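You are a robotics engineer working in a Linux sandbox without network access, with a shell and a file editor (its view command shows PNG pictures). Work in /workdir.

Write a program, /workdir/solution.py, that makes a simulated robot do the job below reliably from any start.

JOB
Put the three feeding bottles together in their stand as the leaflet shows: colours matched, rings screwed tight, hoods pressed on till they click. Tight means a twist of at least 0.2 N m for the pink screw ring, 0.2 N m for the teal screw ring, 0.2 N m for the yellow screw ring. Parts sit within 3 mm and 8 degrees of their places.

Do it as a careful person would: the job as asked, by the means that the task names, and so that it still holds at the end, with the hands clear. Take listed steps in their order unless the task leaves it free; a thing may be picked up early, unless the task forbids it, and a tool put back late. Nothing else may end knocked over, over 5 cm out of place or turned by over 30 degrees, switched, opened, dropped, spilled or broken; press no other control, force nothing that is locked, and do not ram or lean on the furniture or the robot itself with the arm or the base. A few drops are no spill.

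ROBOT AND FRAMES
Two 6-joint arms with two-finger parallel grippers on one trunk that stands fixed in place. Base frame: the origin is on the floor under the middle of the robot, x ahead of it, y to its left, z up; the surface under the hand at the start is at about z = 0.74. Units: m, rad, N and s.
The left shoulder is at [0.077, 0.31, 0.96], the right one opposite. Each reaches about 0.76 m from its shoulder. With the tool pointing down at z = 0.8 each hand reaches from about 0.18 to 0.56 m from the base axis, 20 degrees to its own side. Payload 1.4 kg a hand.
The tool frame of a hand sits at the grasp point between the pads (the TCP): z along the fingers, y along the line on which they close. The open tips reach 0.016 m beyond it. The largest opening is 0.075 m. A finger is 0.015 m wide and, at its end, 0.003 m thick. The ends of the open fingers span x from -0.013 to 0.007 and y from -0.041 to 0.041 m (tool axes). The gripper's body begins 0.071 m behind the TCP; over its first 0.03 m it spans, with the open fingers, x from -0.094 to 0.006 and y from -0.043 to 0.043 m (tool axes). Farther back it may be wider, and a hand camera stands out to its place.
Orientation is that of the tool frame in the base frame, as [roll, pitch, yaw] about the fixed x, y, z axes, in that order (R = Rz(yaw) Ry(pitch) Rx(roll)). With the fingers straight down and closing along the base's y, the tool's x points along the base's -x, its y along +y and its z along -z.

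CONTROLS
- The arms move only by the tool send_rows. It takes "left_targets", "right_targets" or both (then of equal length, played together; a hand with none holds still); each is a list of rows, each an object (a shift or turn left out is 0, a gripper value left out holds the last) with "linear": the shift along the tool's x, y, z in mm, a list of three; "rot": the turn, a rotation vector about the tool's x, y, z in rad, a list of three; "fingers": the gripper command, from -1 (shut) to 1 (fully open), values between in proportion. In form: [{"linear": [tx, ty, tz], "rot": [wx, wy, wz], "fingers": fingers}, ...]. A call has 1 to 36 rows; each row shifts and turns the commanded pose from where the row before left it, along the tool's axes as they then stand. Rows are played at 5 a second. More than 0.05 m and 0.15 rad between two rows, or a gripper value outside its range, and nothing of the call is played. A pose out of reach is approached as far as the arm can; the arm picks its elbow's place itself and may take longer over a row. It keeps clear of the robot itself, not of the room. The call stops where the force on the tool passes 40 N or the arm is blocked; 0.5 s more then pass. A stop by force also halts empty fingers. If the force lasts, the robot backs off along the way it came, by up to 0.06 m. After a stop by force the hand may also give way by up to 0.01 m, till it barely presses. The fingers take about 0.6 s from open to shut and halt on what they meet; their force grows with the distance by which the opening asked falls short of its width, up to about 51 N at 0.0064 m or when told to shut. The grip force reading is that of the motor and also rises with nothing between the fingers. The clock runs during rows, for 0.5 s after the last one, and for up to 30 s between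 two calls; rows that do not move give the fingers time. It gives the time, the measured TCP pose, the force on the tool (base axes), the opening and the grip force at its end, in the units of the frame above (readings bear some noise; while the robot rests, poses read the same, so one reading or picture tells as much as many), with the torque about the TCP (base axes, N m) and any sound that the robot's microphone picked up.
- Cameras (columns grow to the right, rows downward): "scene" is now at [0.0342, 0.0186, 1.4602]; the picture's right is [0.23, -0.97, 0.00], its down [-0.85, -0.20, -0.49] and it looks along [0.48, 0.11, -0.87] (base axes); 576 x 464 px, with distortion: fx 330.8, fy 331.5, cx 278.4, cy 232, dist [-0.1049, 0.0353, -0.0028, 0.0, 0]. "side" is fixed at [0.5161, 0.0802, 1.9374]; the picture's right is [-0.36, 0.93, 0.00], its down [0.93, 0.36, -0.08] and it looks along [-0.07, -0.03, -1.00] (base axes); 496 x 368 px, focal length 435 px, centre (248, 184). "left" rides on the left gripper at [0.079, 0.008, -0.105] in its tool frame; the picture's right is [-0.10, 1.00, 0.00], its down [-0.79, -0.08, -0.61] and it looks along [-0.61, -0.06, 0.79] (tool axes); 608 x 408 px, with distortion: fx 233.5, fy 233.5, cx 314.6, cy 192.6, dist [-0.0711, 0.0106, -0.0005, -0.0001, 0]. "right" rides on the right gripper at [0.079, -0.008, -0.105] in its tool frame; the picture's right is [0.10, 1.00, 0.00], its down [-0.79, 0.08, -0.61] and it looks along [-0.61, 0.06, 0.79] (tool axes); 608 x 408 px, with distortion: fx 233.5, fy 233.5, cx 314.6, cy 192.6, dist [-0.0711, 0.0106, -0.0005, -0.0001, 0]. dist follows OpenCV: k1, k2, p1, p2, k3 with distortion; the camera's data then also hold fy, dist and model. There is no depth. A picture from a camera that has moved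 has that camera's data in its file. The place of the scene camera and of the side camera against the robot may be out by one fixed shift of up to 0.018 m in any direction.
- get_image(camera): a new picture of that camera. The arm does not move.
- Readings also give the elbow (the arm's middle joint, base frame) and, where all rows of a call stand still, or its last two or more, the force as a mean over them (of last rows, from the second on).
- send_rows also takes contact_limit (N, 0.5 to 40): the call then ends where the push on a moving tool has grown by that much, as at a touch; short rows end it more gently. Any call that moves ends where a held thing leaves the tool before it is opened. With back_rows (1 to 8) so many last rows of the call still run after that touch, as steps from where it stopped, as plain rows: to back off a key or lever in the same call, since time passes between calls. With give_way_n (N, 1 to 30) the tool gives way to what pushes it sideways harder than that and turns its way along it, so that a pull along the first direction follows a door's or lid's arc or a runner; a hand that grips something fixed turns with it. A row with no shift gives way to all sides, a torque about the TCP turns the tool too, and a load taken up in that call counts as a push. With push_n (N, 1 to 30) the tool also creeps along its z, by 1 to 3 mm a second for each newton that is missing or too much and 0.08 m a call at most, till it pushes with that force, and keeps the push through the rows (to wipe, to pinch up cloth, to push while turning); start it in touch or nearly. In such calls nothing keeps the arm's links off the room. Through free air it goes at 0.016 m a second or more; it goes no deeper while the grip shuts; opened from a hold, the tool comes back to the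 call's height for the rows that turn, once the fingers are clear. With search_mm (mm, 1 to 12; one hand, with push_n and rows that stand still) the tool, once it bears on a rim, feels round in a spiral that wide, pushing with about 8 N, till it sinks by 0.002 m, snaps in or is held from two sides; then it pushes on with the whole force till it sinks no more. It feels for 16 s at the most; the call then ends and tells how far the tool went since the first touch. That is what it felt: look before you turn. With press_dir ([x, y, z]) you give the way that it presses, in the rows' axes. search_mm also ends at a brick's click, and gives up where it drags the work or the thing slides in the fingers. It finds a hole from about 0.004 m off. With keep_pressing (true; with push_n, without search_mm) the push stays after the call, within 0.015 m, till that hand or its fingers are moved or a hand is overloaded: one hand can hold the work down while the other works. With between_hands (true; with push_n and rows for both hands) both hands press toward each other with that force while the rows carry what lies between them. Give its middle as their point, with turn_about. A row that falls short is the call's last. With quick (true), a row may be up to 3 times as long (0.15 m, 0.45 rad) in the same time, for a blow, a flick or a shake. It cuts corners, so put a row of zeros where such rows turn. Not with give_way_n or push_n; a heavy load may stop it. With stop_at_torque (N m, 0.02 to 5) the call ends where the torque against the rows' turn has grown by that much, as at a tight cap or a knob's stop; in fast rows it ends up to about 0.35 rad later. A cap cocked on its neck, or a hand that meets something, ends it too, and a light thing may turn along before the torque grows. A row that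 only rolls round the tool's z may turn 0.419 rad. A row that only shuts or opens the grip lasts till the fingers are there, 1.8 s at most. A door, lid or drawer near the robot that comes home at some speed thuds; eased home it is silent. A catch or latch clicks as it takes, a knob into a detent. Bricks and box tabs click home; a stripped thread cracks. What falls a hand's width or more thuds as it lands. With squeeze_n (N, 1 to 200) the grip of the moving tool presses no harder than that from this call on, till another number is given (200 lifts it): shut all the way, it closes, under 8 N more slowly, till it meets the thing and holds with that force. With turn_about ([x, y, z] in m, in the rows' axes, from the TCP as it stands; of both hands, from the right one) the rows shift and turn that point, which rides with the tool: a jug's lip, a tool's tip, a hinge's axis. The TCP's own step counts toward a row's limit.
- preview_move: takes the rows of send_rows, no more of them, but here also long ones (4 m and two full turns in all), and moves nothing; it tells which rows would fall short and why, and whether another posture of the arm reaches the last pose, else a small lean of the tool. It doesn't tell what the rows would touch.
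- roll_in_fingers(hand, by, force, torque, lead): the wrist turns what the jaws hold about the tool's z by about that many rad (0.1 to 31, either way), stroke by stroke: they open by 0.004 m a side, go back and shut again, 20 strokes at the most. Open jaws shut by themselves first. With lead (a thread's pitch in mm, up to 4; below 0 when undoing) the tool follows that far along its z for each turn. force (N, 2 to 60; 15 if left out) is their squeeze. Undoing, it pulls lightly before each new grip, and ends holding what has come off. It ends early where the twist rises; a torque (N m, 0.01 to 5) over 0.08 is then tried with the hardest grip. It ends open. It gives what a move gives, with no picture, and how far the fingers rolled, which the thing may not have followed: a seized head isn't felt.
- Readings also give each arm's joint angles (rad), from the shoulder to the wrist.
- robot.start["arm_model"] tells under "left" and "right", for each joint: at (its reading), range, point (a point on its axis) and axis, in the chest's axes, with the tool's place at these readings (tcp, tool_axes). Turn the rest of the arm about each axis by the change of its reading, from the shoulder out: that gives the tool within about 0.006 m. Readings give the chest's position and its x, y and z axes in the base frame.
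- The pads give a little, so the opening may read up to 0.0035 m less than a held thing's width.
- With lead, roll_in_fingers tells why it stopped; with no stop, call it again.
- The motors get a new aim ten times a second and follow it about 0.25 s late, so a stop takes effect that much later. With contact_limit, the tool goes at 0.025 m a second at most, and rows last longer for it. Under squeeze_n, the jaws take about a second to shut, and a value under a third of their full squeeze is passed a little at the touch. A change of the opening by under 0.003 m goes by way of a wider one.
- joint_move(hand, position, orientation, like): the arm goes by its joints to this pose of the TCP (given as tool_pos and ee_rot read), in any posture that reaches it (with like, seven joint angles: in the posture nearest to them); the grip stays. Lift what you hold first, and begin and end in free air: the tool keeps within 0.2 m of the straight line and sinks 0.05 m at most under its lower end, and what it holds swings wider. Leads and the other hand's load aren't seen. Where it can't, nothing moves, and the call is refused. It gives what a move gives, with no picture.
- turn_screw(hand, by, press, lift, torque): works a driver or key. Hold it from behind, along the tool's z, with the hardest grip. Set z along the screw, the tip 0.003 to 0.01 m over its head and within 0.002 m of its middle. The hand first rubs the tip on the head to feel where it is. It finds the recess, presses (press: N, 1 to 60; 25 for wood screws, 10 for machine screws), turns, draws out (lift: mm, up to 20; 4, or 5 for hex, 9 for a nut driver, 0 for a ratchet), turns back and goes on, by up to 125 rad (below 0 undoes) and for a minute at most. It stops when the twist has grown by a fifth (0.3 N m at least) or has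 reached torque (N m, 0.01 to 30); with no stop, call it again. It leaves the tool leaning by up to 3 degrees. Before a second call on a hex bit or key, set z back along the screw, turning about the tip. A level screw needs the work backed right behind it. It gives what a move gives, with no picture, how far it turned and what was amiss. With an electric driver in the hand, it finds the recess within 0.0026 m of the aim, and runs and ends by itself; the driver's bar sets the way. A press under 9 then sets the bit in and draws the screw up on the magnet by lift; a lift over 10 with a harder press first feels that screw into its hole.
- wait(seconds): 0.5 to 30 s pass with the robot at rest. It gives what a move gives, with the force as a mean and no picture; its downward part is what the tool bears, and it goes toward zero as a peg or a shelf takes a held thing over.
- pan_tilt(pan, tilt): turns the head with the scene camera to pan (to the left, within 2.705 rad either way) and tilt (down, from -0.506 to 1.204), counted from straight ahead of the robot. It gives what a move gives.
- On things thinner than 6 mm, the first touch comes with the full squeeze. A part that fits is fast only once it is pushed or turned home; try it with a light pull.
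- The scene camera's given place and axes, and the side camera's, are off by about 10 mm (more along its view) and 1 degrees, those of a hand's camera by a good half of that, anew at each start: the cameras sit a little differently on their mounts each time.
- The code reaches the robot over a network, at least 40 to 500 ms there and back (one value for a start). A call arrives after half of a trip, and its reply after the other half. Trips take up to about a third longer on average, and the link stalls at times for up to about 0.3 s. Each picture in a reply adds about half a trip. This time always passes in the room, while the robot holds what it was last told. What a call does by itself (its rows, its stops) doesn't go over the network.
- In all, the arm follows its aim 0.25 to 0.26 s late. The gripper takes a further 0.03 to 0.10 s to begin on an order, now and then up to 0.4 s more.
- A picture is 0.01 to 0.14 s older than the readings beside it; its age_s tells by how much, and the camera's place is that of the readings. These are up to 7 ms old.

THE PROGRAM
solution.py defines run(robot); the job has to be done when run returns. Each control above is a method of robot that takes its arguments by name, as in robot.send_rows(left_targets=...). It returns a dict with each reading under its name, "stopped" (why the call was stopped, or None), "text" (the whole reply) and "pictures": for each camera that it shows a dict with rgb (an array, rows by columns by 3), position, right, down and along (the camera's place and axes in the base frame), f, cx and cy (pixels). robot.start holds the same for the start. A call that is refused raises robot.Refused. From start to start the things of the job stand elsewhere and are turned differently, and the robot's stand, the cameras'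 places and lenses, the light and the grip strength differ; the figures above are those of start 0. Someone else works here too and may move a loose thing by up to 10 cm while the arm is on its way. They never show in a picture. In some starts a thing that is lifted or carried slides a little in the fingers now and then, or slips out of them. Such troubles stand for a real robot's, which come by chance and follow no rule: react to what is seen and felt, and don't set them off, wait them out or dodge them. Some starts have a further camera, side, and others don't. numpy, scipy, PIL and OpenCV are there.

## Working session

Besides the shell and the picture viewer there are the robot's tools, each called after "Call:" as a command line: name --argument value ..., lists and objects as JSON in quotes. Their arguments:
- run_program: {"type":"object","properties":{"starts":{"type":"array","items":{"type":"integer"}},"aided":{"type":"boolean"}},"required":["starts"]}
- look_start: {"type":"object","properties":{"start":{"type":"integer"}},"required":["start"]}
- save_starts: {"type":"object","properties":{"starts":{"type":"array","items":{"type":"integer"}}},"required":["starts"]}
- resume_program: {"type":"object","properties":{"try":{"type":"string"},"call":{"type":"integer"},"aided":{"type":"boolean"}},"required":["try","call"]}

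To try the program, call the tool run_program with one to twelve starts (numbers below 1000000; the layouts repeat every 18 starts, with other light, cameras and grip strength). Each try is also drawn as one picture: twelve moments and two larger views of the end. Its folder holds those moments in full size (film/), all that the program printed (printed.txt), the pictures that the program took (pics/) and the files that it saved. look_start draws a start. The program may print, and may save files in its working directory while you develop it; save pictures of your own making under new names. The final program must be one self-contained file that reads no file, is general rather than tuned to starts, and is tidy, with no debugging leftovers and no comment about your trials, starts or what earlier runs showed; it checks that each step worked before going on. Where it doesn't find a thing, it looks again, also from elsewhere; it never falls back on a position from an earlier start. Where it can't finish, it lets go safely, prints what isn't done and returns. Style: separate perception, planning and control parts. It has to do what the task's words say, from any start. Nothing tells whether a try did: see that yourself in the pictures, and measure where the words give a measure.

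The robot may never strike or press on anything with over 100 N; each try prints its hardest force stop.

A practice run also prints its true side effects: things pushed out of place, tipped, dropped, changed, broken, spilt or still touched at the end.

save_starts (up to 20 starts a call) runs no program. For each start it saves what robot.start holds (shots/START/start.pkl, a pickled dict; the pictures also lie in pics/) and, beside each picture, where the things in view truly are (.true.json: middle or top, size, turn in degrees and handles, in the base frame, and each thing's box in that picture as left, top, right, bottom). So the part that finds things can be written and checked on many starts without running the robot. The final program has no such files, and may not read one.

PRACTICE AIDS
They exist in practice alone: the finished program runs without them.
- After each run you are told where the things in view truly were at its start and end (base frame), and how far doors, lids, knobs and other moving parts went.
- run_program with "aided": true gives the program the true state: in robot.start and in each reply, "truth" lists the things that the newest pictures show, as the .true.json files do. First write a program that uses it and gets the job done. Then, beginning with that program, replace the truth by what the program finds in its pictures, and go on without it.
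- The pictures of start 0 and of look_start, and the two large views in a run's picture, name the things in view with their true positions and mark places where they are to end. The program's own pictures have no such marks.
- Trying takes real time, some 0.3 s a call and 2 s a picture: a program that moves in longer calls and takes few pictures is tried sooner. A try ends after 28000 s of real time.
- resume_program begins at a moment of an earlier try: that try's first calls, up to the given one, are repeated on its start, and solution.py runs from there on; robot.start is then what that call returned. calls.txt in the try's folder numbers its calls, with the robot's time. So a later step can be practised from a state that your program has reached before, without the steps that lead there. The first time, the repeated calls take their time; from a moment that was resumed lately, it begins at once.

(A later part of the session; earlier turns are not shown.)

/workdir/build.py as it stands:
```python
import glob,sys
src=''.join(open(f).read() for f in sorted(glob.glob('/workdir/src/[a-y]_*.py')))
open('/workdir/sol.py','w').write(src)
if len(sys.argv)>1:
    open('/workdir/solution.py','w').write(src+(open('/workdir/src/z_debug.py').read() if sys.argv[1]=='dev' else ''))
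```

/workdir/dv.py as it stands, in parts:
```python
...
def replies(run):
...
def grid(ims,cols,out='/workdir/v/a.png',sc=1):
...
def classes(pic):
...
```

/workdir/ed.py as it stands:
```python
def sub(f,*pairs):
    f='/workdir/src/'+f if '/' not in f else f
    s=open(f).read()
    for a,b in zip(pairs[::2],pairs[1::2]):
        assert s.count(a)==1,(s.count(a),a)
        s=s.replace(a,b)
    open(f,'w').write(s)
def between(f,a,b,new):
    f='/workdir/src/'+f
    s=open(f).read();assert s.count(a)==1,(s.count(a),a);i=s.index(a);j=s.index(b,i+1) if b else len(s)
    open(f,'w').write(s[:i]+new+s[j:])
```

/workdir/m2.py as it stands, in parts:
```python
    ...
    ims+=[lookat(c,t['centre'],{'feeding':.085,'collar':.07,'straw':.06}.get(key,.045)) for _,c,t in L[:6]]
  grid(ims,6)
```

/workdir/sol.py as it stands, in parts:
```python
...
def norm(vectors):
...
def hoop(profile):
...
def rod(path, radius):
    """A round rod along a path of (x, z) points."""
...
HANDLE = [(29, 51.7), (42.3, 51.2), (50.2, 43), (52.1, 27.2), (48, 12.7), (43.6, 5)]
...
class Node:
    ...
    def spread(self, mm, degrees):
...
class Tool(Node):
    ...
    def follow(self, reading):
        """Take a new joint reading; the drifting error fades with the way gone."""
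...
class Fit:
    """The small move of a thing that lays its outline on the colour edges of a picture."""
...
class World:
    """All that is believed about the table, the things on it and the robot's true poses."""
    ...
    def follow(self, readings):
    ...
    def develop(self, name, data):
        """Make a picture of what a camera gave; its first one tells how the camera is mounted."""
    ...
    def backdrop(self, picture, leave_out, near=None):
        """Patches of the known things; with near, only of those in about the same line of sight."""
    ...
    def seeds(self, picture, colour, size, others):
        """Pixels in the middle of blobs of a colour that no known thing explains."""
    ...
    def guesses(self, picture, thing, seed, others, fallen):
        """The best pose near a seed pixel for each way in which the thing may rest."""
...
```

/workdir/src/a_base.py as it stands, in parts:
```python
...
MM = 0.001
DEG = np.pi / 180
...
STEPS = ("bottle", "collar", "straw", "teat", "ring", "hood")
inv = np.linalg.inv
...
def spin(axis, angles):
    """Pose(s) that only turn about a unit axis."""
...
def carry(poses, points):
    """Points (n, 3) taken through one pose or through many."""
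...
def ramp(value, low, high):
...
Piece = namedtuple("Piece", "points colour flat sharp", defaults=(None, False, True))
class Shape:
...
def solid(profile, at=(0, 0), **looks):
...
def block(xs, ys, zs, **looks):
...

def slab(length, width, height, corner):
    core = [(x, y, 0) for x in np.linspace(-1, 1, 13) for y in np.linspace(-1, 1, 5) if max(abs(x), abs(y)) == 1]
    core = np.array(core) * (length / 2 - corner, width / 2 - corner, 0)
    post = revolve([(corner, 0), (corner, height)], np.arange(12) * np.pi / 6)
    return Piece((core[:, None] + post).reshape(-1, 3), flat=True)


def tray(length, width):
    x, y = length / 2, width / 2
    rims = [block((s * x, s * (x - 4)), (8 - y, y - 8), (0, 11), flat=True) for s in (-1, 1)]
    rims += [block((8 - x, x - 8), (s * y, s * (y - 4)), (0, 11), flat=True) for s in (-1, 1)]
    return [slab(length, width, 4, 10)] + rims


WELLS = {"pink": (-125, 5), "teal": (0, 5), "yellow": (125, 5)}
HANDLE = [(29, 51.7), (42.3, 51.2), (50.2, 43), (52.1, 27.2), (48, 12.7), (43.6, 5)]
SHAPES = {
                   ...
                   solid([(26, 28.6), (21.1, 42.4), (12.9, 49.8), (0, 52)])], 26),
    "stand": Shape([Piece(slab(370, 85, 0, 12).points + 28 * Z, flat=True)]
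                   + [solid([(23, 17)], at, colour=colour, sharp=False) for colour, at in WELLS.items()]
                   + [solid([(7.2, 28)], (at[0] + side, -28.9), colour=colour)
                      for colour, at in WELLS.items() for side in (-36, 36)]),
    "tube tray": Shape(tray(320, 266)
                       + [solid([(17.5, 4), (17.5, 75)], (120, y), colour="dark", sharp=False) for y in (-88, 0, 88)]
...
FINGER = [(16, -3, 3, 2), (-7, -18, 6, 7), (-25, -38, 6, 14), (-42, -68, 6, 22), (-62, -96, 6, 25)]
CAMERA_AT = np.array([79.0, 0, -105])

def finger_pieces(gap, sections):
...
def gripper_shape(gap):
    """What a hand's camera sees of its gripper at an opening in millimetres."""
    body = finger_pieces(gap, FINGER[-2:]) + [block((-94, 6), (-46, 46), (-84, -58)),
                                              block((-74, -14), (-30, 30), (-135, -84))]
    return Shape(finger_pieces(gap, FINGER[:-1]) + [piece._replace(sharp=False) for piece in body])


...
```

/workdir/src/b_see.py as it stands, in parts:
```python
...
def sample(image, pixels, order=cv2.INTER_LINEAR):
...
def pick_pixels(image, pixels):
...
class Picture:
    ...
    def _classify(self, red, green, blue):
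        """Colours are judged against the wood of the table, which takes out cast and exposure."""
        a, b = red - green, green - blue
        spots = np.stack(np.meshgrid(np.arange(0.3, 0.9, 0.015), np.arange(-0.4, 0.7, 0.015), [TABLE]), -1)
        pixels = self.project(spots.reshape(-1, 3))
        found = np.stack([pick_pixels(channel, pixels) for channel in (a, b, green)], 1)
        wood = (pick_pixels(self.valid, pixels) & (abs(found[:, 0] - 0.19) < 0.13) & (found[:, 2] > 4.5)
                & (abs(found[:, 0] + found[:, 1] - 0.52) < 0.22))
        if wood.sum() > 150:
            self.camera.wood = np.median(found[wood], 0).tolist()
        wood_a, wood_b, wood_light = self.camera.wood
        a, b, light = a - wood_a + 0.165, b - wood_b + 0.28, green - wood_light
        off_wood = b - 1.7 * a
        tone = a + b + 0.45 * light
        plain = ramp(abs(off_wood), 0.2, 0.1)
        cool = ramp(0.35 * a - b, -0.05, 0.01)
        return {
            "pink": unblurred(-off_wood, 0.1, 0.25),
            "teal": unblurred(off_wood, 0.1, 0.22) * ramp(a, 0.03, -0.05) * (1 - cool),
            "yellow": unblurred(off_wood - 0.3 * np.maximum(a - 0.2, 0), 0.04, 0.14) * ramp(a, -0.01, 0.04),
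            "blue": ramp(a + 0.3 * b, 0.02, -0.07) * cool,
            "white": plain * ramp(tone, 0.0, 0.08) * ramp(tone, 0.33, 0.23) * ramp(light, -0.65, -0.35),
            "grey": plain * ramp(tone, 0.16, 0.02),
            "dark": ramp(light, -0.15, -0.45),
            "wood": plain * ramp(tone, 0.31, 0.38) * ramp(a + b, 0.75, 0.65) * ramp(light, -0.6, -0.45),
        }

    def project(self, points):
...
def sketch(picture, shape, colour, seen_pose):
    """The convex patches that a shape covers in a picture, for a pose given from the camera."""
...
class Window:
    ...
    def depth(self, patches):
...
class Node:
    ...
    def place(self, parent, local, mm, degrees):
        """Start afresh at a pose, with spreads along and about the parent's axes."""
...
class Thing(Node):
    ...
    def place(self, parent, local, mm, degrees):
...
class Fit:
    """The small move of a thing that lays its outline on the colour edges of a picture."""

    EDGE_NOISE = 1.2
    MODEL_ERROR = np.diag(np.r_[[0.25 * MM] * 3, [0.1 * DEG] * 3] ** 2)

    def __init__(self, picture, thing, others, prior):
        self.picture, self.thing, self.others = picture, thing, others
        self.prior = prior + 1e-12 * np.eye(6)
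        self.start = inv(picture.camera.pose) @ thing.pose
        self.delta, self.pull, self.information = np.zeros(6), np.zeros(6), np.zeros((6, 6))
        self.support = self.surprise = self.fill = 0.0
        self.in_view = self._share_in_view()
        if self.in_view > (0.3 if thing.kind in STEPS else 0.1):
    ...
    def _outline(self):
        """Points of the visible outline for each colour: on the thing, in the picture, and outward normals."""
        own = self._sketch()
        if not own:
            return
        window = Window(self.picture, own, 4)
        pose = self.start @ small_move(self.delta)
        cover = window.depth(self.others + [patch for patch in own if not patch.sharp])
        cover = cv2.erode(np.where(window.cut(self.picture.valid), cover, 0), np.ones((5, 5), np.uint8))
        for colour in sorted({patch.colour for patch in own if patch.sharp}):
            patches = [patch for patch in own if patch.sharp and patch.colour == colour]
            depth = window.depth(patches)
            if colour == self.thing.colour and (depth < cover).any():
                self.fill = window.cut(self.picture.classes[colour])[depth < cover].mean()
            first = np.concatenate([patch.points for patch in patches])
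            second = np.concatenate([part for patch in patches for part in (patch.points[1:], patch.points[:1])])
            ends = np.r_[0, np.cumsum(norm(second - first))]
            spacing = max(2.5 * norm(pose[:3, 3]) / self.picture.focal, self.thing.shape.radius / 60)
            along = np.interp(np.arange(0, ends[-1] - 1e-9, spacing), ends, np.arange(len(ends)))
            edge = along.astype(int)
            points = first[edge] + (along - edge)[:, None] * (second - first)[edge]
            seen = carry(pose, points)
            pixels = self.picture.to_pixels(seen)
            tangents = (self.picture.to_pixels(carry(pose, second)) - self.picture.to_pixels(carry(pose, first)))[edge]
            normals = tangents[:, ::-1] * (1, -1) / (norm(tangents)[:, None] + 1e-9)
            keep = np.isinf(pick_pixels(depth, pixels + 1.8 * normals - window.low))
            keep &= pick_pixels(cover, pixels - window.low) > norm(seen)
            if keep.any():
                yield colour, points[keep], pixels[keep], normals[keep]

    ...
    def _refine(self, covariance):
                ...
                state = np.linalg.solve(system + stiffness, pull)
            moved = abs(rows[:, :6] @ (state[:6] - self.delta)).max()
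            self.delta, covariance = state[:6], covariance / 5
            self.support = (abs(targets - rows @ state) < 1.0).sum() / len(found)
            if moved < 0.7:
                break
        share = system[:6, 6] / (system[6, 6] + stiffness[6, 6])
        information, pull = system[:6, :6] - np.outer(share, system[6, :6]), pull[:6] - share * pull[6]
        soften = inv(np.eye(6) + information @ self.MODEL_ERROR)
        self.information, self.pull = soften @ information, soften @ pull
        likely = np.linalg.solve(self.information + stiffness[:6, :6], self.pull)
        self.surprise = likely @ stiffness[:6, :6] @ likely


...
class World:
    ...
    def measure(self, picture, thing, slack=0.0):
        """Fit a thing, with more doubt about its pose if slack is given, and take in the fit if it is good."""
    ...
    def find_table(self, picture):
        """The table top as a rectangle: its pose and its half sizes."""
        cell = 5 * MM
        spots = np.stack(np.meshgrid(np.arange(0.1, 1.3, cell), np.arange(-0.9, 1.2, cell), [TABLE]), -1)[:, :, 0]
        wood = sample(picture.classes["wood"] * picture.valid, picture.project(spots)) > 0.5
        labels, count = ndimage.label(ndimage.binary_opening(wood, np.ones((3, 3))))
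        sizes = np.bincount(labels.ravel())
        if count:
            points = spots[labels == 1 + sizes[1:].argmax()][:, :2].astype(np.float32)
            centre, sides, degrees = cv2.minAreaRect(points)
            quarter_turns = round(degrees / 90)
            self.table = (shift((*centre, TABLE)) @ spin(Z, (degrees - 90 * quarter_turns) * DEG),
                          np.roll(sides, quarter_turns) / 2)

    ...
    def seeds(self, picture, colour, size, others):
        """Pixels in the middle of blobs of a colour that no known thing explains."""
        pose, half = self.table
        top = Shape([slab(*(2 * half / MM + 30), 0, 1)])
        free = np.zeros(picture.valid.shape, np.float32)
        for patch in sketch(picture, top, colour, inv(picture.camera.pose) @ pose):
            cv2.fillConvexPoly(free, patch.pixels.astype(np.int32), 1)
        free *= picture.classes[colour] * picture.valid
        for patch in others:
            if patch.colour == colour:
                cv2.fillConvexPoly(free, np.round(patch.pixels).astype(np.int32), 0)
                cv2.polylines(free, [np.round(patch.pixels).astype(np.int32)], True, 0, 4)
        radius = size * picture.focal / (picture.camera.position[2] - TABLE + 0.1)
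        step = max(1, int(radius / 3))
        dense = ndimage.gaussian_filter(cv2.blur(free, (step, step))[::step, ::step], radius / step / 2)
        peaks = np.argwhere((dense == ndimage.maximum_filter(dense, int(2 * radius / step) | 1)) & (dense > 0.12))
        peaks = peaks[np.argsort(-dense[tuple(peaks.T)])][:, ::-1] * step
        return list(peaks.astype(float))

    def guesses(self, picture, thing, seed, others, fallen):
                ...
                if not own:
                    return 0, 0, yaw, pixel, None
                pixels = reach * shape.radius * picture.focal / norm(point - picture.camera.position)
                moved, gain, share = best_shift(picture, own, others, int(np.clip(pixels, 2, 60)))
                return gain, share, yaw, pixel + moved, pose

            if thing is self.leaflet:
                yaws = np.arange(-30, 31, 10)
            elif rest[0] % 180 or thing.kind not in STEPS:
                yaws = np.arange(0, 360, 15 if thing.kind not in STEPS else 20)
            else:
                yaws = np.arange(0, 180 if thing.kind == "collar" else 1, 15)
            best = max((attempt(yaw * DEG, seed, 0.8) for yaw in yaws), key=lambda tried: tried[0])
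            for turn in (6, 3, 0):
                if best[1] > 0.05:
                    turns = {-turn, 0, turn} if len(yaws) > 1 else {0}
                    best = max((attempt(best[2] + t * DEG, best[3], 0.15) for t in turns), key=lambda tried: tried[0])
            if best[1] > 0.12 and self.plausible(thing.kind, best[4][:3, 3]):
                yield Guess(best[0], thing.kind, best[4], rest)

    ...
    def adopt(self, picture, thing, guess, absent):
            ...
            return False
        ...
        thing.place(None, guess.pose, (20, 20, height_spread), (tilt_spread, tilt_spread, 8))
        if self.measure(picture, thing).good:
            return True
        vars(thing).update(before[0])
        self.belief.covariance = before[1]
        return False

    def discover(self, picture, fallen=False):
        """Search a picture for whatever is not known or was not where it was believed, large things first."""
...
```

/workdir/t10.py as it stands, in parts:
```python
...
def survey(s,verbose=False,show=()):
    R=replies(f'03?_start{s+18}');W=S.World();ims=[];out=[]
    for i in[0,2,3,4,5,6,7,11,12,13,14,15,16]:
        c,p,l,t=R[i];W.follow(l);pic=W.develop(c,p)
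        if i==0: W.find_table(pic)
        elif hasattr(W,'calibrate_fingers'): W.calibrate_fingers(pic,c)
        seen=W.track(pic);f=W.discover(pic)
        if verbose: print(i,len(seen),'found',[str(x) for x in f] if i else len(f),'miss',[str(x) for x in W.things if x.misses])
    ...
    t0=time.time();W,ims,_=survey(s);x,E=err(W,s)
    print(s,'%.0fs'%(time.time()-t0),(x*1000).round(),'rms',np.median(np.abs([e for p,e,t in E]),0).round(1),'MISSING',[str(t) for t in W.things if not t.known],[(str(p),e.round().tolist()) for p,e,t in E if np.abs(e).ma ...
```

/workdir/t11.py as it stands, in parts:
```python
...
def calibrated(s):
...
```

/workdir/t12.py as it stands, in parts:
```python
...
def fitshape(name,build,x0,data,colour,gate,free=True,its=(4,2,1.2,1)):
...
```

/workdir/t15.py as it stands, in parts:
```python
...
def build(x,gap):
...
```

```bash
cd /workdir && export OPENBLAS_NUM_THREADS=1; python3 - <<'E'
from ed import *
between('a_base.py','def tray(','WELLS =','''def tray(length, width, fixtures):
    """A rimmed tray with round fixtures, each given as x, y, radius and height."""
    x, y = length / 2, width / 2
    rims = [block((s * x, s * (x - 4)), (7 - y, y - 7), (0, 11.5), flat=True) for s in (-1, 1)]
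    rims += [block((7 - x, x - 7), (s * y, s * (y - 4)), (0, 11.5), flat=True) for s in (-1, 1)]
    return [slab(length, width, (0, 4), 10)] + rims + [solid([(r, 4), (r, h)], at, sharp=False) for *at, r, h in fixtures]


''')
sub('a_base.py','def slab(length, width, height, corner):','def slab(length, width, heights, corner, **looks):','[(corner, 0), (corner, height)]','[(corner, z) for z in heights]','reshape(-1, 3), flat=True)','reshape(-1, 3), flat=True, **looks)',
'[Piece(slab(370, 85, 0, 12).points + 28 * Z, flat=True)]','[slab(370.3, 85, [27.7], 12), slab(370, 85, (0, 27), 12, sharp=False)]','[(7.2, 28)]','[(7.2, 28)]')
between('a_base.py','    "tube tray": Shape','CAMERA_AT','''    "tube tray": Shape(tray(319, 265, [(x, y, r, h) for y in (-88, 0, 88) for x, r, h in
                                       ((120, 17.3, 67), (41, 19, 9.5), (-38, 9, 9.5), (-117.5, 16, 9.5))])),
    "post tray": Shape(tray(299, 234, [(x, y, r, h) for x in (-92, 0, 92) for y, r, h in
                                       ((46.6, 25.5, 54), (46.6, 20, 64), (-70.4, 31, 12))])),
    "leaflet": Shape([Piece(carry(spin(Y, 30 * DEG), block((0, 1), (-211, 211), (z, z + 15)).points))
                      for z in range(0, 300, 15)]),
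}

# cross-sections of a finger: z, x of its back, x of its front, thickness
FINGER = [(16, -4.1, 5.9, 2.5), (12, -9.3, 5.9, 3.6), (-7.3, -23.2, 6.1, 6.5), (-24, -32.8, 6.3, 12.5),
          (-38, -43.1, 6.4, 18.6), (-46, -62, 6.5, 22), (-54, -94, 6.5, 23), (-62, -94, 6.5, 23)]
''')
between('a_base.py','    body = finger_pieces(gap, FINGER[-2:])','\n\n\n# how','''    body = finger_pieces(gap, FINGER[4:]) + [block((-20, 6), (-46, 46), (-68, -52)), block((-94, 6), (-46, 46), (-84, -68)),
                                             block((-74, -14), (-30, 30), (-135, -84))]
    return Shape(finger_pieces(gap + 0.5, FINGER[:5]) + [piece._replace(sharp=False) for piece in body])''')
sub('b_see.py','"dark": ramp(light, -0.15, -0.45),','"dark": ramp(green - float(np.median(green[:260:8, ::8])), -0.17, -0.43),',
'slab(*(2 * half / MM + 30), 0, 1)','slab(*(2 * half / MM + 30), [0], 1)',
'''    MODEL_ERROR = np.diag(np.r_[[0.25 * MM] * 3, [0.1 * DEG] * 3] ** 2)
''','''    MODEL_ERROR = np.r_[[0.25 * MM] * 3, [0.1 * DEG] * 3]
    ROUGHNESS = {"tube tray": 6, "post tray": 6, "leaflet": 20}
''','information @ self.MODEL_ERROR)','information * (self.MODEL_ERROR * self.ROUGHNESS.get(self.thing.kind, 1)) ** 2)',
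'''            elif rest[0] % 180 or thing.kind not in STEPS:
                yaws = np.arange(0, 360, 15 if thing.kind not in STEPS else 20)
            else:
                yaws = np.arange(0, 180 if thing.kind == "collar" else 1, 15)''',
'''            elif rest[0] % 180 or thing is self.stand:
                yaws = np.arange(0, 360, 18)
            else:
                yaws = np.arange(0, 180 if thing.kind == "collar" or thing in self.trays else 1, 15)''',
'''        if self.measure(picture, thing).good:
            return True
''','''        if self.measure(picture, thing).good:
            if thing in self.trays:
                self.orient_tray(picture, thing)
            return True
''','''    def discover(''','''    @staticmethod
    def orient_tray(picture, tray):
        """A tray's outline is the same when turned round; the edges of its fixtures tell which way it stands."""
        edges = np.minimum(np.hypot(*np.gradient(picture.lab[..., 0])), 2) * picture.classes["grey"]

        def sharpness(pose):
            patches = sketch(picture, tray.shape, tray.colour, inv(picture.camera.pose) @ pose)
            return sum(pick_pixels(edges, patch.pixels).mean() for patch in patches if not patch.sharp)

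        tray.place(None, max(tray.pose @ spin(Z, [0, np.pi]), key=sharpness), (15, 15, 0.3), (0.1, 0.1, 2))

    def discover(''')
E
sed -i 's/if np.abs(e).max()>2.5/if np.abs(e).max()>3/' t10.py
python3 - <<'E'
from ed import *
sub('./t10.py','for i in[0,2,','for i in[0,1,9,10,18,2,',"        elif hasattr(W,'calibrate_fingers'): W.calibrate_fingers(pic,c)\n","""        if i in(1,9,10,18):
            f=W.measure(pic,W.grippers[c])
            if not f.good: print('  fingers',i,f.in_view,f.support,f.fill,f.surprise)
            continue
""")
E
cat > all10.sh <<'E'
export OPENBLAS_NUM_THREADS=1; python3 build.py; (python3 t10.py 0 1 2 3 4 5 6 7 8 > v/1.txt 2>&1 & sleep 1; python3 t10.py 9 10 11 12 13 14 15 16 17 >v/2.txt 2>&1; wait); cat v/1.txt v/2.txt | cut -c1-260
E
bash all10.sh
```

```text
0 27s [ 5.  2. -2.] rms [0.4 2.5 0.2] MISSING ['white stand'] [('pink collar', [1.0, 3.0, -0.0]), ('teal collar', [-0.0, 5.0, -1.0]), ('yellow collar', [0.0, 3.0, -0.0]), ('blue straw', [-0.0, -3.0, 0.0])]
1 28s [-4.  2. -8.] rms [1.2 1.7 0.1] MISSING ['white stand', 'blue straw', 'blue straw', 'pink ring', 'teal hood'] [('yellow collar', [-1.0, 3.0, -0.0]), ('blue straw', [15.0, 138.0, -0.0]), ('blue straw', [-48.0, 319.0, 3.0]), ('white teat', [3.0, -3.0, 0.0]
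  fingers 9 0.9411764705882353 0.5185185185185185 0.9777466 0.37884365508590695
  fingers 18 0.9705882352941176 0.528 0.9565085 0.2625217889985698
2 45s [ 4. -2.  8.] rms [0.5 0.8 0.1] MISSING ['white leaflet', 'white stand', 'pink collar', 'yellow collar'] []
3 29s [-5.  2. -6.] rms [0.5 2.3 0.2] MISSING ['white stand'] [('teal collar', [-1.0, 5.0, -0.0]), ('yellow collar', [1.0, 3.0, 0.0]), ('blue straw', [-1.0, -3.0, 2.0])]
  fingers 10 0.9485294117647058 0.5045045045045045 0.9852787 1.3311967723995006
  fingers 18 0.9485294117647058 0.44166666666666665 0.9602418 0.9920816801942919
4 36s [ 8. -2. -5.] rms [0.5 2.4 0.2] MISSING ['white leaflet', 'white stand'] [('pink bottle', [0.0, 3.0, -0.0]), ('pink collar', [2.0, 4.0, -0.0]), ('teal collar', [-1.0, 4.0, -1.0]), ('yellow collar', [-0.0, 4.0, 1.0]), ('pink ring', [1.0, -4.0, -0.0]), ('w
5 27s [-4. 12. -6.] rms [0.6 1.6 0.1] MISSING ['white stand'] [('teal collar', [1.0, 5.0, -0.0]), ('white teat', [-0.0, -3.0, -0.0])]
6 34s [ 3.  2. -5.] rms [0.7 1.9 0.1] MISSING ['white stand', 'blue straw'] [('yellow collar', [1.0, 3.0, -0.0]), ('blue straw', [161.0, 6.0, 2.0])]
7 32s [-3.  3.  2.] rms [1.1 1.5 0.1] MISSING ['white stand'] [('pink ring', [-1.0, -3.0, 0.0]), ('blue straw', [6.0, 0.0, 1.0])]
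8 31s [ 8.  2. -7.] rms [0.7 2.6 0.2] MISSING ['white stand'] [('teal bottle', [2.0, 5.0, 0.0]), ('pink collar', [-0.0, 3.0, -0.0]), ('teal collar', [1.0, 3.0, 0.0]), ('pink hood', [-1.0, -3.0, -0.0]), ('blue straw', [1.0, -3.0, 2.0])]
9 34s [5. 0. 6.] rms [0.8 2.3 0.1] MISSING ['white stand'] [('pink bottle', [2.0, 3.0, 0.0]), ('pink collar', [1.0, 4.0, -0.0]), ('teal collar', [-1.0, 4.0, -1.0]), ('yellow collar', [0.0, 3.0, -0.0]), ('pink hood', [-1.0, -4.0, -0.0]), ('blue straw', [4.0, -2
  fingers 18 0.9411764705882353 0.44881889763779526 0.9834211 0.15765228389947641
10 29s [1. 0. 6.] rms [0.5 0.5 0.1] MISSING ['white leaflet', 'white stand', 'grey post tray', 'pink bottle', 'teal bottle', 'yellow bottle', 'pink collar', 'teal collar', 'yellow collar'] []
11 30s [  0.  -0. -14.] rms [0.5 1.4 0.4] MISSING ['white stand'] [('pink hood', [1.0, -2.0, -3.0]), ('pink ring', [-0.0, -2.0, -3.0])]
12 31s [  0.  -1. -17.] rms [0.7 1.5 0.1] MISSING ['white stand', 'yellow bottle'] []
13 31s [7. 4. 3.] rms [0.8 1.9 0.1] MISSING ['white stand'] [('teal bottle', [1.0, 3.0, 0.0]), ('yellow collar', [0.0, 3.0, -0.0]), ('pink hood', [1.0, -4.0, 0.0]), ('white teat', [-1.0, -3.0, 0.0])]
14 31s [-3. -6. -0.] rms [0.8 1.9 0.1] MISSING ['white stand'] [('pink collar', [1.0, 3.0, 0.0])]
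15 45s [ 1. -2.  0.] rms [0.4 0.9 0.1] MISSING ['white leaflet', 'white stand', 'pink bottle', 'yellow bottle', 'pink collar'] [('teal collar', [11.0, -443.0, -13.0])]
16 31s [ 3.  6. 13.] rms [0.9 2.3 0.1] MISSING ['white stand', 'yellow bottle'] [('teal bottle', [-2.0, 3.0, 0.0]), ('pink collar', [1.0, 3.0, -1.0]), ('teal collar', [-0.0, 3.0, -1.0]), ('pink ring', [-1.0, -3.0, -0.0]), ('blue straw', [2.0, -4.0, 0.0])]
17 28s [1. 4. 2.] rms [0.4 2.2 0.1] MISSING ['white leaflet', 'white stand'] [('pink collar', [2.0, 5.0, -1.0]), ('teal collar', [-1.0, 3.0, -1.0]), ('yellow collar', [-0.0, 3.0, 0.0])]
```

```bash
cd /workdir && export OPENBLAS_NUM_THREADS=1; python3 - <<'E'
from ed import *
sub('b_see.py','(depth < cover).any()','clear.any()','''[depth < cover].mean()''','[clear].mean()','''            depth = window.depth(patches)
''','''            depth = window.depth(patches)
            clear = np.isfinite(depth) & (depth <= cover)
''')
E
cat > t16.py <<'E'
from t12 import *
C={s:calibrated(s) for s in(14,2,13,12,5,9,16)}
def dat(k,cols=None): return [(t.pose,[(setattr(q:=types.SimpleNamespace(**vars(p)),'to_pixels',p.to_pixels),setattr(q,'oth',[a for a in p.oth if a.colour!=t.colour]),q)[2] for p in P]) for W,P in C.values() for t in W.things if t.kind==k and t.known and t.colour==cols]
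for c in('pink','teal','yellow'):
    fitshape('bottle '+c,lambda x:[Shape([solid([(x[0]-1.2,x[5]),(x[0],2+x[5]),(x[1],x[2]),(24.6,x[2]+4),(21,103)]),solid([(x[3],103),(x[3],x[4])])],62)],[27.8,27.6,96,21.1,124,0],dat('bottle',c),c,1,0,(1.2,1))
    fitshape('collar '+c,lambda x:[Shape(hoop([(x[0],x[2]),(x[1],x[2]),(x[1],x[3]),(x[0],x[3])])+rod([(a*x[5]/100,z+x[6]) for a,z in HANDLE],x[4])+rod([(-a*x[5]/100,z+x[6]) for a,z in HANDLE],x[4]),28)],[22.3,28,48.3,55,4.1,100,0],dat('collar',c),c,1,0,(1.2,1))
for c in('pink','teal'): fitshape('ring '+c,lambda x:[Shape(hoop([(x[0],x[6]),(x[1],x[6]),(x[1],x[2]),(x[3],x[4]),(x[5],x[4]),(x[5],17.6)]),10)],[22.5,28.3,13.7,25.5,19.7,17.6,0],dat('ring',c),c,1,0,(1.2,1))
fitshape('hood',lambda x:[Shape([solid([(x[0],x[6]),(x[1],10),(x[2],28.6),(x[3],42.4),(x[4],49.8),(1,x[5])])],26)],[27.2,27.4,26,21.1,12.9,52,0],dat('hood','pink'),'pink',1,0,(1.2,1))
fitshape('teat',lambda x:[Shape([solid([(x[0],x[7]),(x[0],2.5)]),solid([(17.3,2.5),(x[1],12),(x[2],19),(x[3],26)]),solid([(7,26),(x[4],34.5),(x[5],38.4),(3.5,x[6])])],20)],[21.3,17.6,15.2,8.1,6,5,40,0],dat('teat','white'),'white',1,0,(1.2,1))
fitshape('straw',lambda x:[Shape([solid([(x[0],x[4]),(x[0],60)]),solid([(x[6],60),(x[7],65),(18,70)]),solid([(x[1],70),(x[1],72)]),solid([(x[2],72),(x[3],x[5])])],41)],[3.3,21,12.5,12.5,0,82,8,15],dat('straw','blue'),'blue',1,0,(1.2,1))
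E
python3 t16.py
```

```text
bottle pink [ 27.8  27.3  95.5  21.3 123.3   1.3] 2423 res 0.28 
collar pink [22.2 28.2 47.8 54.8  4.  99.6  0.3] 2285 res 0.29 
bottle teal [ 27.   27.5  95.3  21.3 123.3   0.4] 2547 res 0.31 
collar teal [22.1 28.1 48.4 54.7  3.9 99.4  0.3] 1401 res 0.27 
bottle yellow [ 22.5  27.3  95.5  21.4 123.   -4.9] 2726 res 0.47 
collar yellow [22.2 28.1 48.2 54.9  4.  99.7  0.2] 3577 res 0.31 
ring pink [22.7 28.4 13.3 24.7 19.7 17.6  0.4] 3812 res 0.25 
ring teal [24.3 28.3 13.6 24.6 20.  17.6  0.4] 4614 res 0.26 
hood [27.  27.1 26.1 20.8 12.8 52.  -0.4] 1937 res 0.29 
teat [21.3 17.8 14.8  7.   5.9  4.5 39.5  0.6] 4733 res 0.20 
straw [ 3.4 20.7 14.3 12.5  0.8 81.7  7.2 15.9] 5675 res 0.32 
```

```bash
cd /workdir && export OPENBLAS_NUM_THREADS=1; python3 - <<'E'
from ed import *
between('a_base.py','HANDLE =','    "stand": Shape','''HANDLE = [(29, 51.7), (42.1, 51.5), (50, 43.3), (51.9, 27.5), (47.8, 13), (43.4, 5.2)]
SHAPES = {
    "bottle": Shape([solid([(26.4, 0.5), (27.6, 2.5), (27.4, 95.5), (24.6, 99.5), (21, 103)]),
                     solid([(21.3, 103), (21.3, 123.4)])], 62),
    "collar": Shape(hoop([(22.2, 48.1), (28.1, 48.1), (28.1, 54.8), (22.2, 54.8)])
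                    + rod(HANDLE, 4) + rod([(-x, z) for x, z in HANDLE], 4), 28),
    "straw": Shape([solid([(3.4, z), (3.4, z + 20)]) for z in (0.7, 20, 40)]
                   + [solid([(7.2, 60), (15.8, 65), (18, 70)]), solid([(20.7, 70), (20.7, 72)]),
                      solid([(14, 72), (12.5, 81.7)])], 41),
    "teat": Shape([solid([(21.3, 0.4), (21.3, 2.5)]), solid([(17.3, 2.5), (17.8, 12), (14.8, 19), (7, 26)]),
                   solid([(6.5, 26), (5.9, 34.5), (4.6, 38.4), (3.5, 39.5)])], 20),
    "ring": Shape(hoop([(23, 0.3), (28.3, 0.3), (28.3, 13.5), (24.7, 19.8), (17.6, 19.8), (17.6, 17.6)]), 10),
    "hood": Shape([solid([(27.1, 0), (27.2, 10), (26.1, 28.6)]),
                   solid([(26.1, 28.6), (20.8, 42.4), (12.8, 49.8), (0, 52)])], 26),
''')
sub('b_see.py','''        soften = inv(np.eye(6) + information * (self.MODEL_ERROR * self.ROUGHNESS.get(self.thing.kind, 1)) ** 2)
''','''        misjudged_range = 0.015 * np.r_[inv(self.start)[:3, 3], 0, 0, 0] * (self.thing.kind not in ("stand", "gripper"))
        model_error = np.diag(self.MODEL_ERROR * self.ROUGHNESS.get(self.thing.kind, 1)) ** 2
        soften = inv(np.eye(6) + information @ (model_error + np.outer(misjudged_range, misjudged_range)))
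''')
between('b_see.py','        wood = sample(picture.classes["wood"]','            centre, sides','''        pixels = picture.project(spots)
        wood = ndimage.binary_opening(sample(picture.classes["wood"] * picture.valid, pixels) > 0.5, np.ones((3, 3)))
        labels, _ = ndimage.label(wood)
        in_reach = (abs(spots[..., 0] - 0.6) < 0.2) & (abs(spots[..., 1] - 0.1) < 0.5)
        wood &= (np.bincount(labels[in_reach], minlength=labels.max() + 1) > 100)[labels]
        if wood.any():
            points = spots[wood][:, :2].astype(np.float32)
''')
E
bash all10.sh
```

```text
0 14s [ 4.  2. -2.] rms [0.4 1.8 0.4] MISSING [] [('teal collar', [-0.0, 4.0, -1.0])]
1 14s [-2.  3. -6.] rms [0.5 1.1 0.3] MISSING [] []
  fingers 9 0.9411764705882353 0.5185185185185185 0.9777466 0.37884365508590695
  fingers 18 0.9705882352941176 0.528 0.9565085 0.2625217889985698
2 27s [ 5. -0.  9.] rms [0.5 0.9 0.5] MISSING ['white leaflet', 'white teat'] [('white teat', [-157.0, -47.0, 4.0])]
3 13s [-4.  4. -7.] rms [0.3 0.7 0.4] MISSING [] []
  fingers 10 0.9485294117647058 0.5045045045045045 0.9852787 1.3311967723995006
  fingers 18 0.9485294117647058 0.44166666666666665 0.9602418 0.9920816801942919
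4 19s [ 7. -3. -7.] rms [0.2 0.5 0.5] MISSING ['white leaflet'] []
5 10s [-6. 13. -6.] rms [0.2 0.3 0.4] MISSING [] []
6 18s [ 2.  2. -6.] rms [0.5 1.  0.3] MISSING ['blue straw'] [('blue straw', [161.0, 8.0, 2.0])]
7 25s [-2.  4. -3.] rms [0.4 1.  0.3] MISSING ['white leaflet'] []
8 16s [ 7.  1. -6.] rms [0.2 0.9 0.4] MISSING [] []
9 15s [5. 1. 3.] rms [0.5 0.9 0.4] MISSING [] []
  fingers 18 0.9411764705882353 0.44881889763779526 0.9834211 0.15765228389947641
10 17s [4. 3. 0.] rms [0.5 1.8 0.4] MISSING [] [('pink collar', [1.0, 3.0, -1.0]), ('teal collar', [-2.0, 4.0, -1.0]), ('yellow collar', [1.0, 4.0, -2.0])]
11 13s [ -0.   6. -23.] rms [0.5 0.5 0.4] MISSING [] []
12 13s [ -1.  -0. -18.] rms [0.3 0.5 0.3] MISSING [] []
13 17s [6. 4. 3.] rms [0.3 0.6 0.4] MISSING [] []
14 13s [-5. -6. -1.] rms [0.5 0.6 0.4] MISSING [] []
15 24s [ 1. -2.  2.] rms [0.3 0.5 0.4] MISSING ['white leaflet'] []
16 15s [ 2.  6. 13.] rms [0.6 0.9 0.4] MISSING ['yellow bottle'] []
17 15s [-0.  5.  2.] rms [0.2 0.9 0.4] MISSING ['white leaflet'] []
```

```bash
cd /workdir && export OPENBLAS_NUM_THREADS=1; python3 - <<'E'
from ed import *
sub('a_base.py','(z, z + 15)).points))','(z, z + 15)).points), sharp=z < 150)')
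E
cat > t17.py <<'E'
from t10 import *
from sol import *
ims=[]
for s,k,c,p in((2,'teat','white',[.615,-.083,.76]),(6,'straw','blue',[.625,-.378,.753]),(16,'bottle','yellow',[.379,.149,.8])):
    W,_,out=survey(s);th=[t for t in W.things if t.kind==k and t.colour==c and not t.known][0];row=[]
    for n,pic,pose,seen,l in out:
        W.follow(l);u=pic.project(np.array([p]))[0]
        if (u<30).any() or (u>pic.size-30).any() or len(row)>=5 or (n=='left')!=(p[1]>0) and n!='scene': continue
        oth=W.backdrop(pic,[th]);sd=W.seeds(pic,c,th.shape.radius*.7,oth);sd=min(sd+[u+99],key=lambda a:norm(a-u));G=list(W.guesses(pic,th,sd,oth,False))
        r=''
        for g in G:
            th.place(None,g.pose,(20,20,g.rest[2]),(g.rest[1],g.rest[1],8));f=Fit(pic,th,oth,th.spread((20,20,g.rest[2]),(g.rest[1],g.rest[1],8)));th.known=False;r=np.round([g.gain,f.in_view,f.support,f.fill,f.surprise],2)
        print(s,n,(sd-u).round(),r)
        row.append(np.r_[tuple(cv2.resize(cv2.getRectSubPix(i,(100,75),tuple(u)),None,fx=2,fy=2) for i in(pic.rgb,classes(pic)))])
    ims+=row+[row[0]*0]*(5-len(row))
    c,p,l,t=replies(f'03?_start{dict(teat=20,straw=22,bottle=28)[k]}')[18];W=World();W.follow(l);pic=W.develop(c,p);ims.append(np.r_[pic.rgb[150:300,230:430],np.dstack([pic.classes['dark'][150:300,230:430]*255]*3).astype(np.uint8)])
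grid(ims,9)
E
python3 t17.py
```

```text
  fingers 9 0.9411764705882353 0.5185185185185185 0.9777466 0.37884365508590695
  fingers 18 0.9705882352941176 0.528 0.9565085 0.2625217889985698Traceback (most recent call last):
  File "/workdir/t17.py", line 5, in <module>
    W,_,out=survey(s);th=[t for t in W.things if t.kind==k and t.colour==c and not t.known][0];row=[]
                         ~~~~~~~~~~~~~~~~~~~~~~~~~~~~~~~~~~~~~~~~~~~~~~~~~~~~~~~~~~~~~~~~~~^^^
IndexError: list index out of range
```

View /workdir/v/a.png

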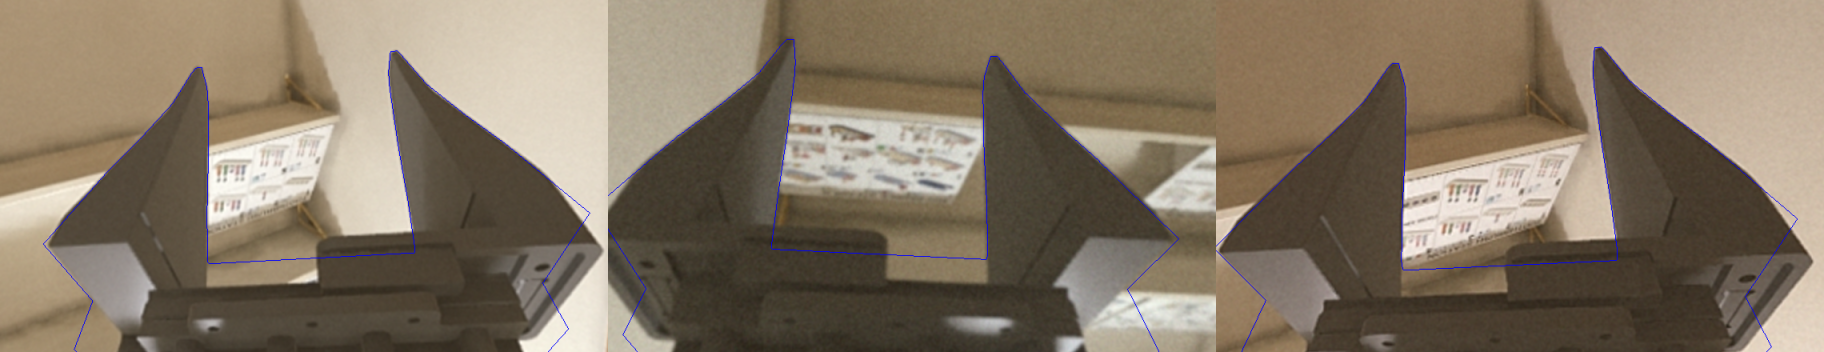

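```bash
cd /workdir && export OPENBLAS_NUM_THREADS=1; python3 - <<'E'
from ed import *
sub('b_see.py','''        cover = window.depth(self.others + [patch for patch in own if not patch.sharp])
''','''        farthest = max(patch.depth for patch in own)
        cover = window.depth(self.others + [patch._replace(depth=0) for patch in own
                                            if not patch.sharp and patch.depth < farthest])
''')
sub('./t17.py',"(2,'teat','white',[.615,-.083,.76]),","",'grid(ims,9)','grid(ims,6)')
E
rm v/a.png; python3 t17.py
```

```text
6 scene [16. 64.] [106.37   1.     0.94   0.66   0.22]
6 right [-27. -75.] [219.12   0.77   0.96   0.71   1.1 ]
6 right [99. 99.] 
6 right [-106.  -40.] 
6 right [99. 99.] 
16 scene [-4. -3.] [173.33   1.     0.53   0.59   0.13]
16 left [-1.  9.] [1675.6     1.      0.45    0.76    0.04]
16 left [-17.  15.] [3668.29    0.95    0.42    0.72    0.29]
16 left [ 8. -2.] 
```

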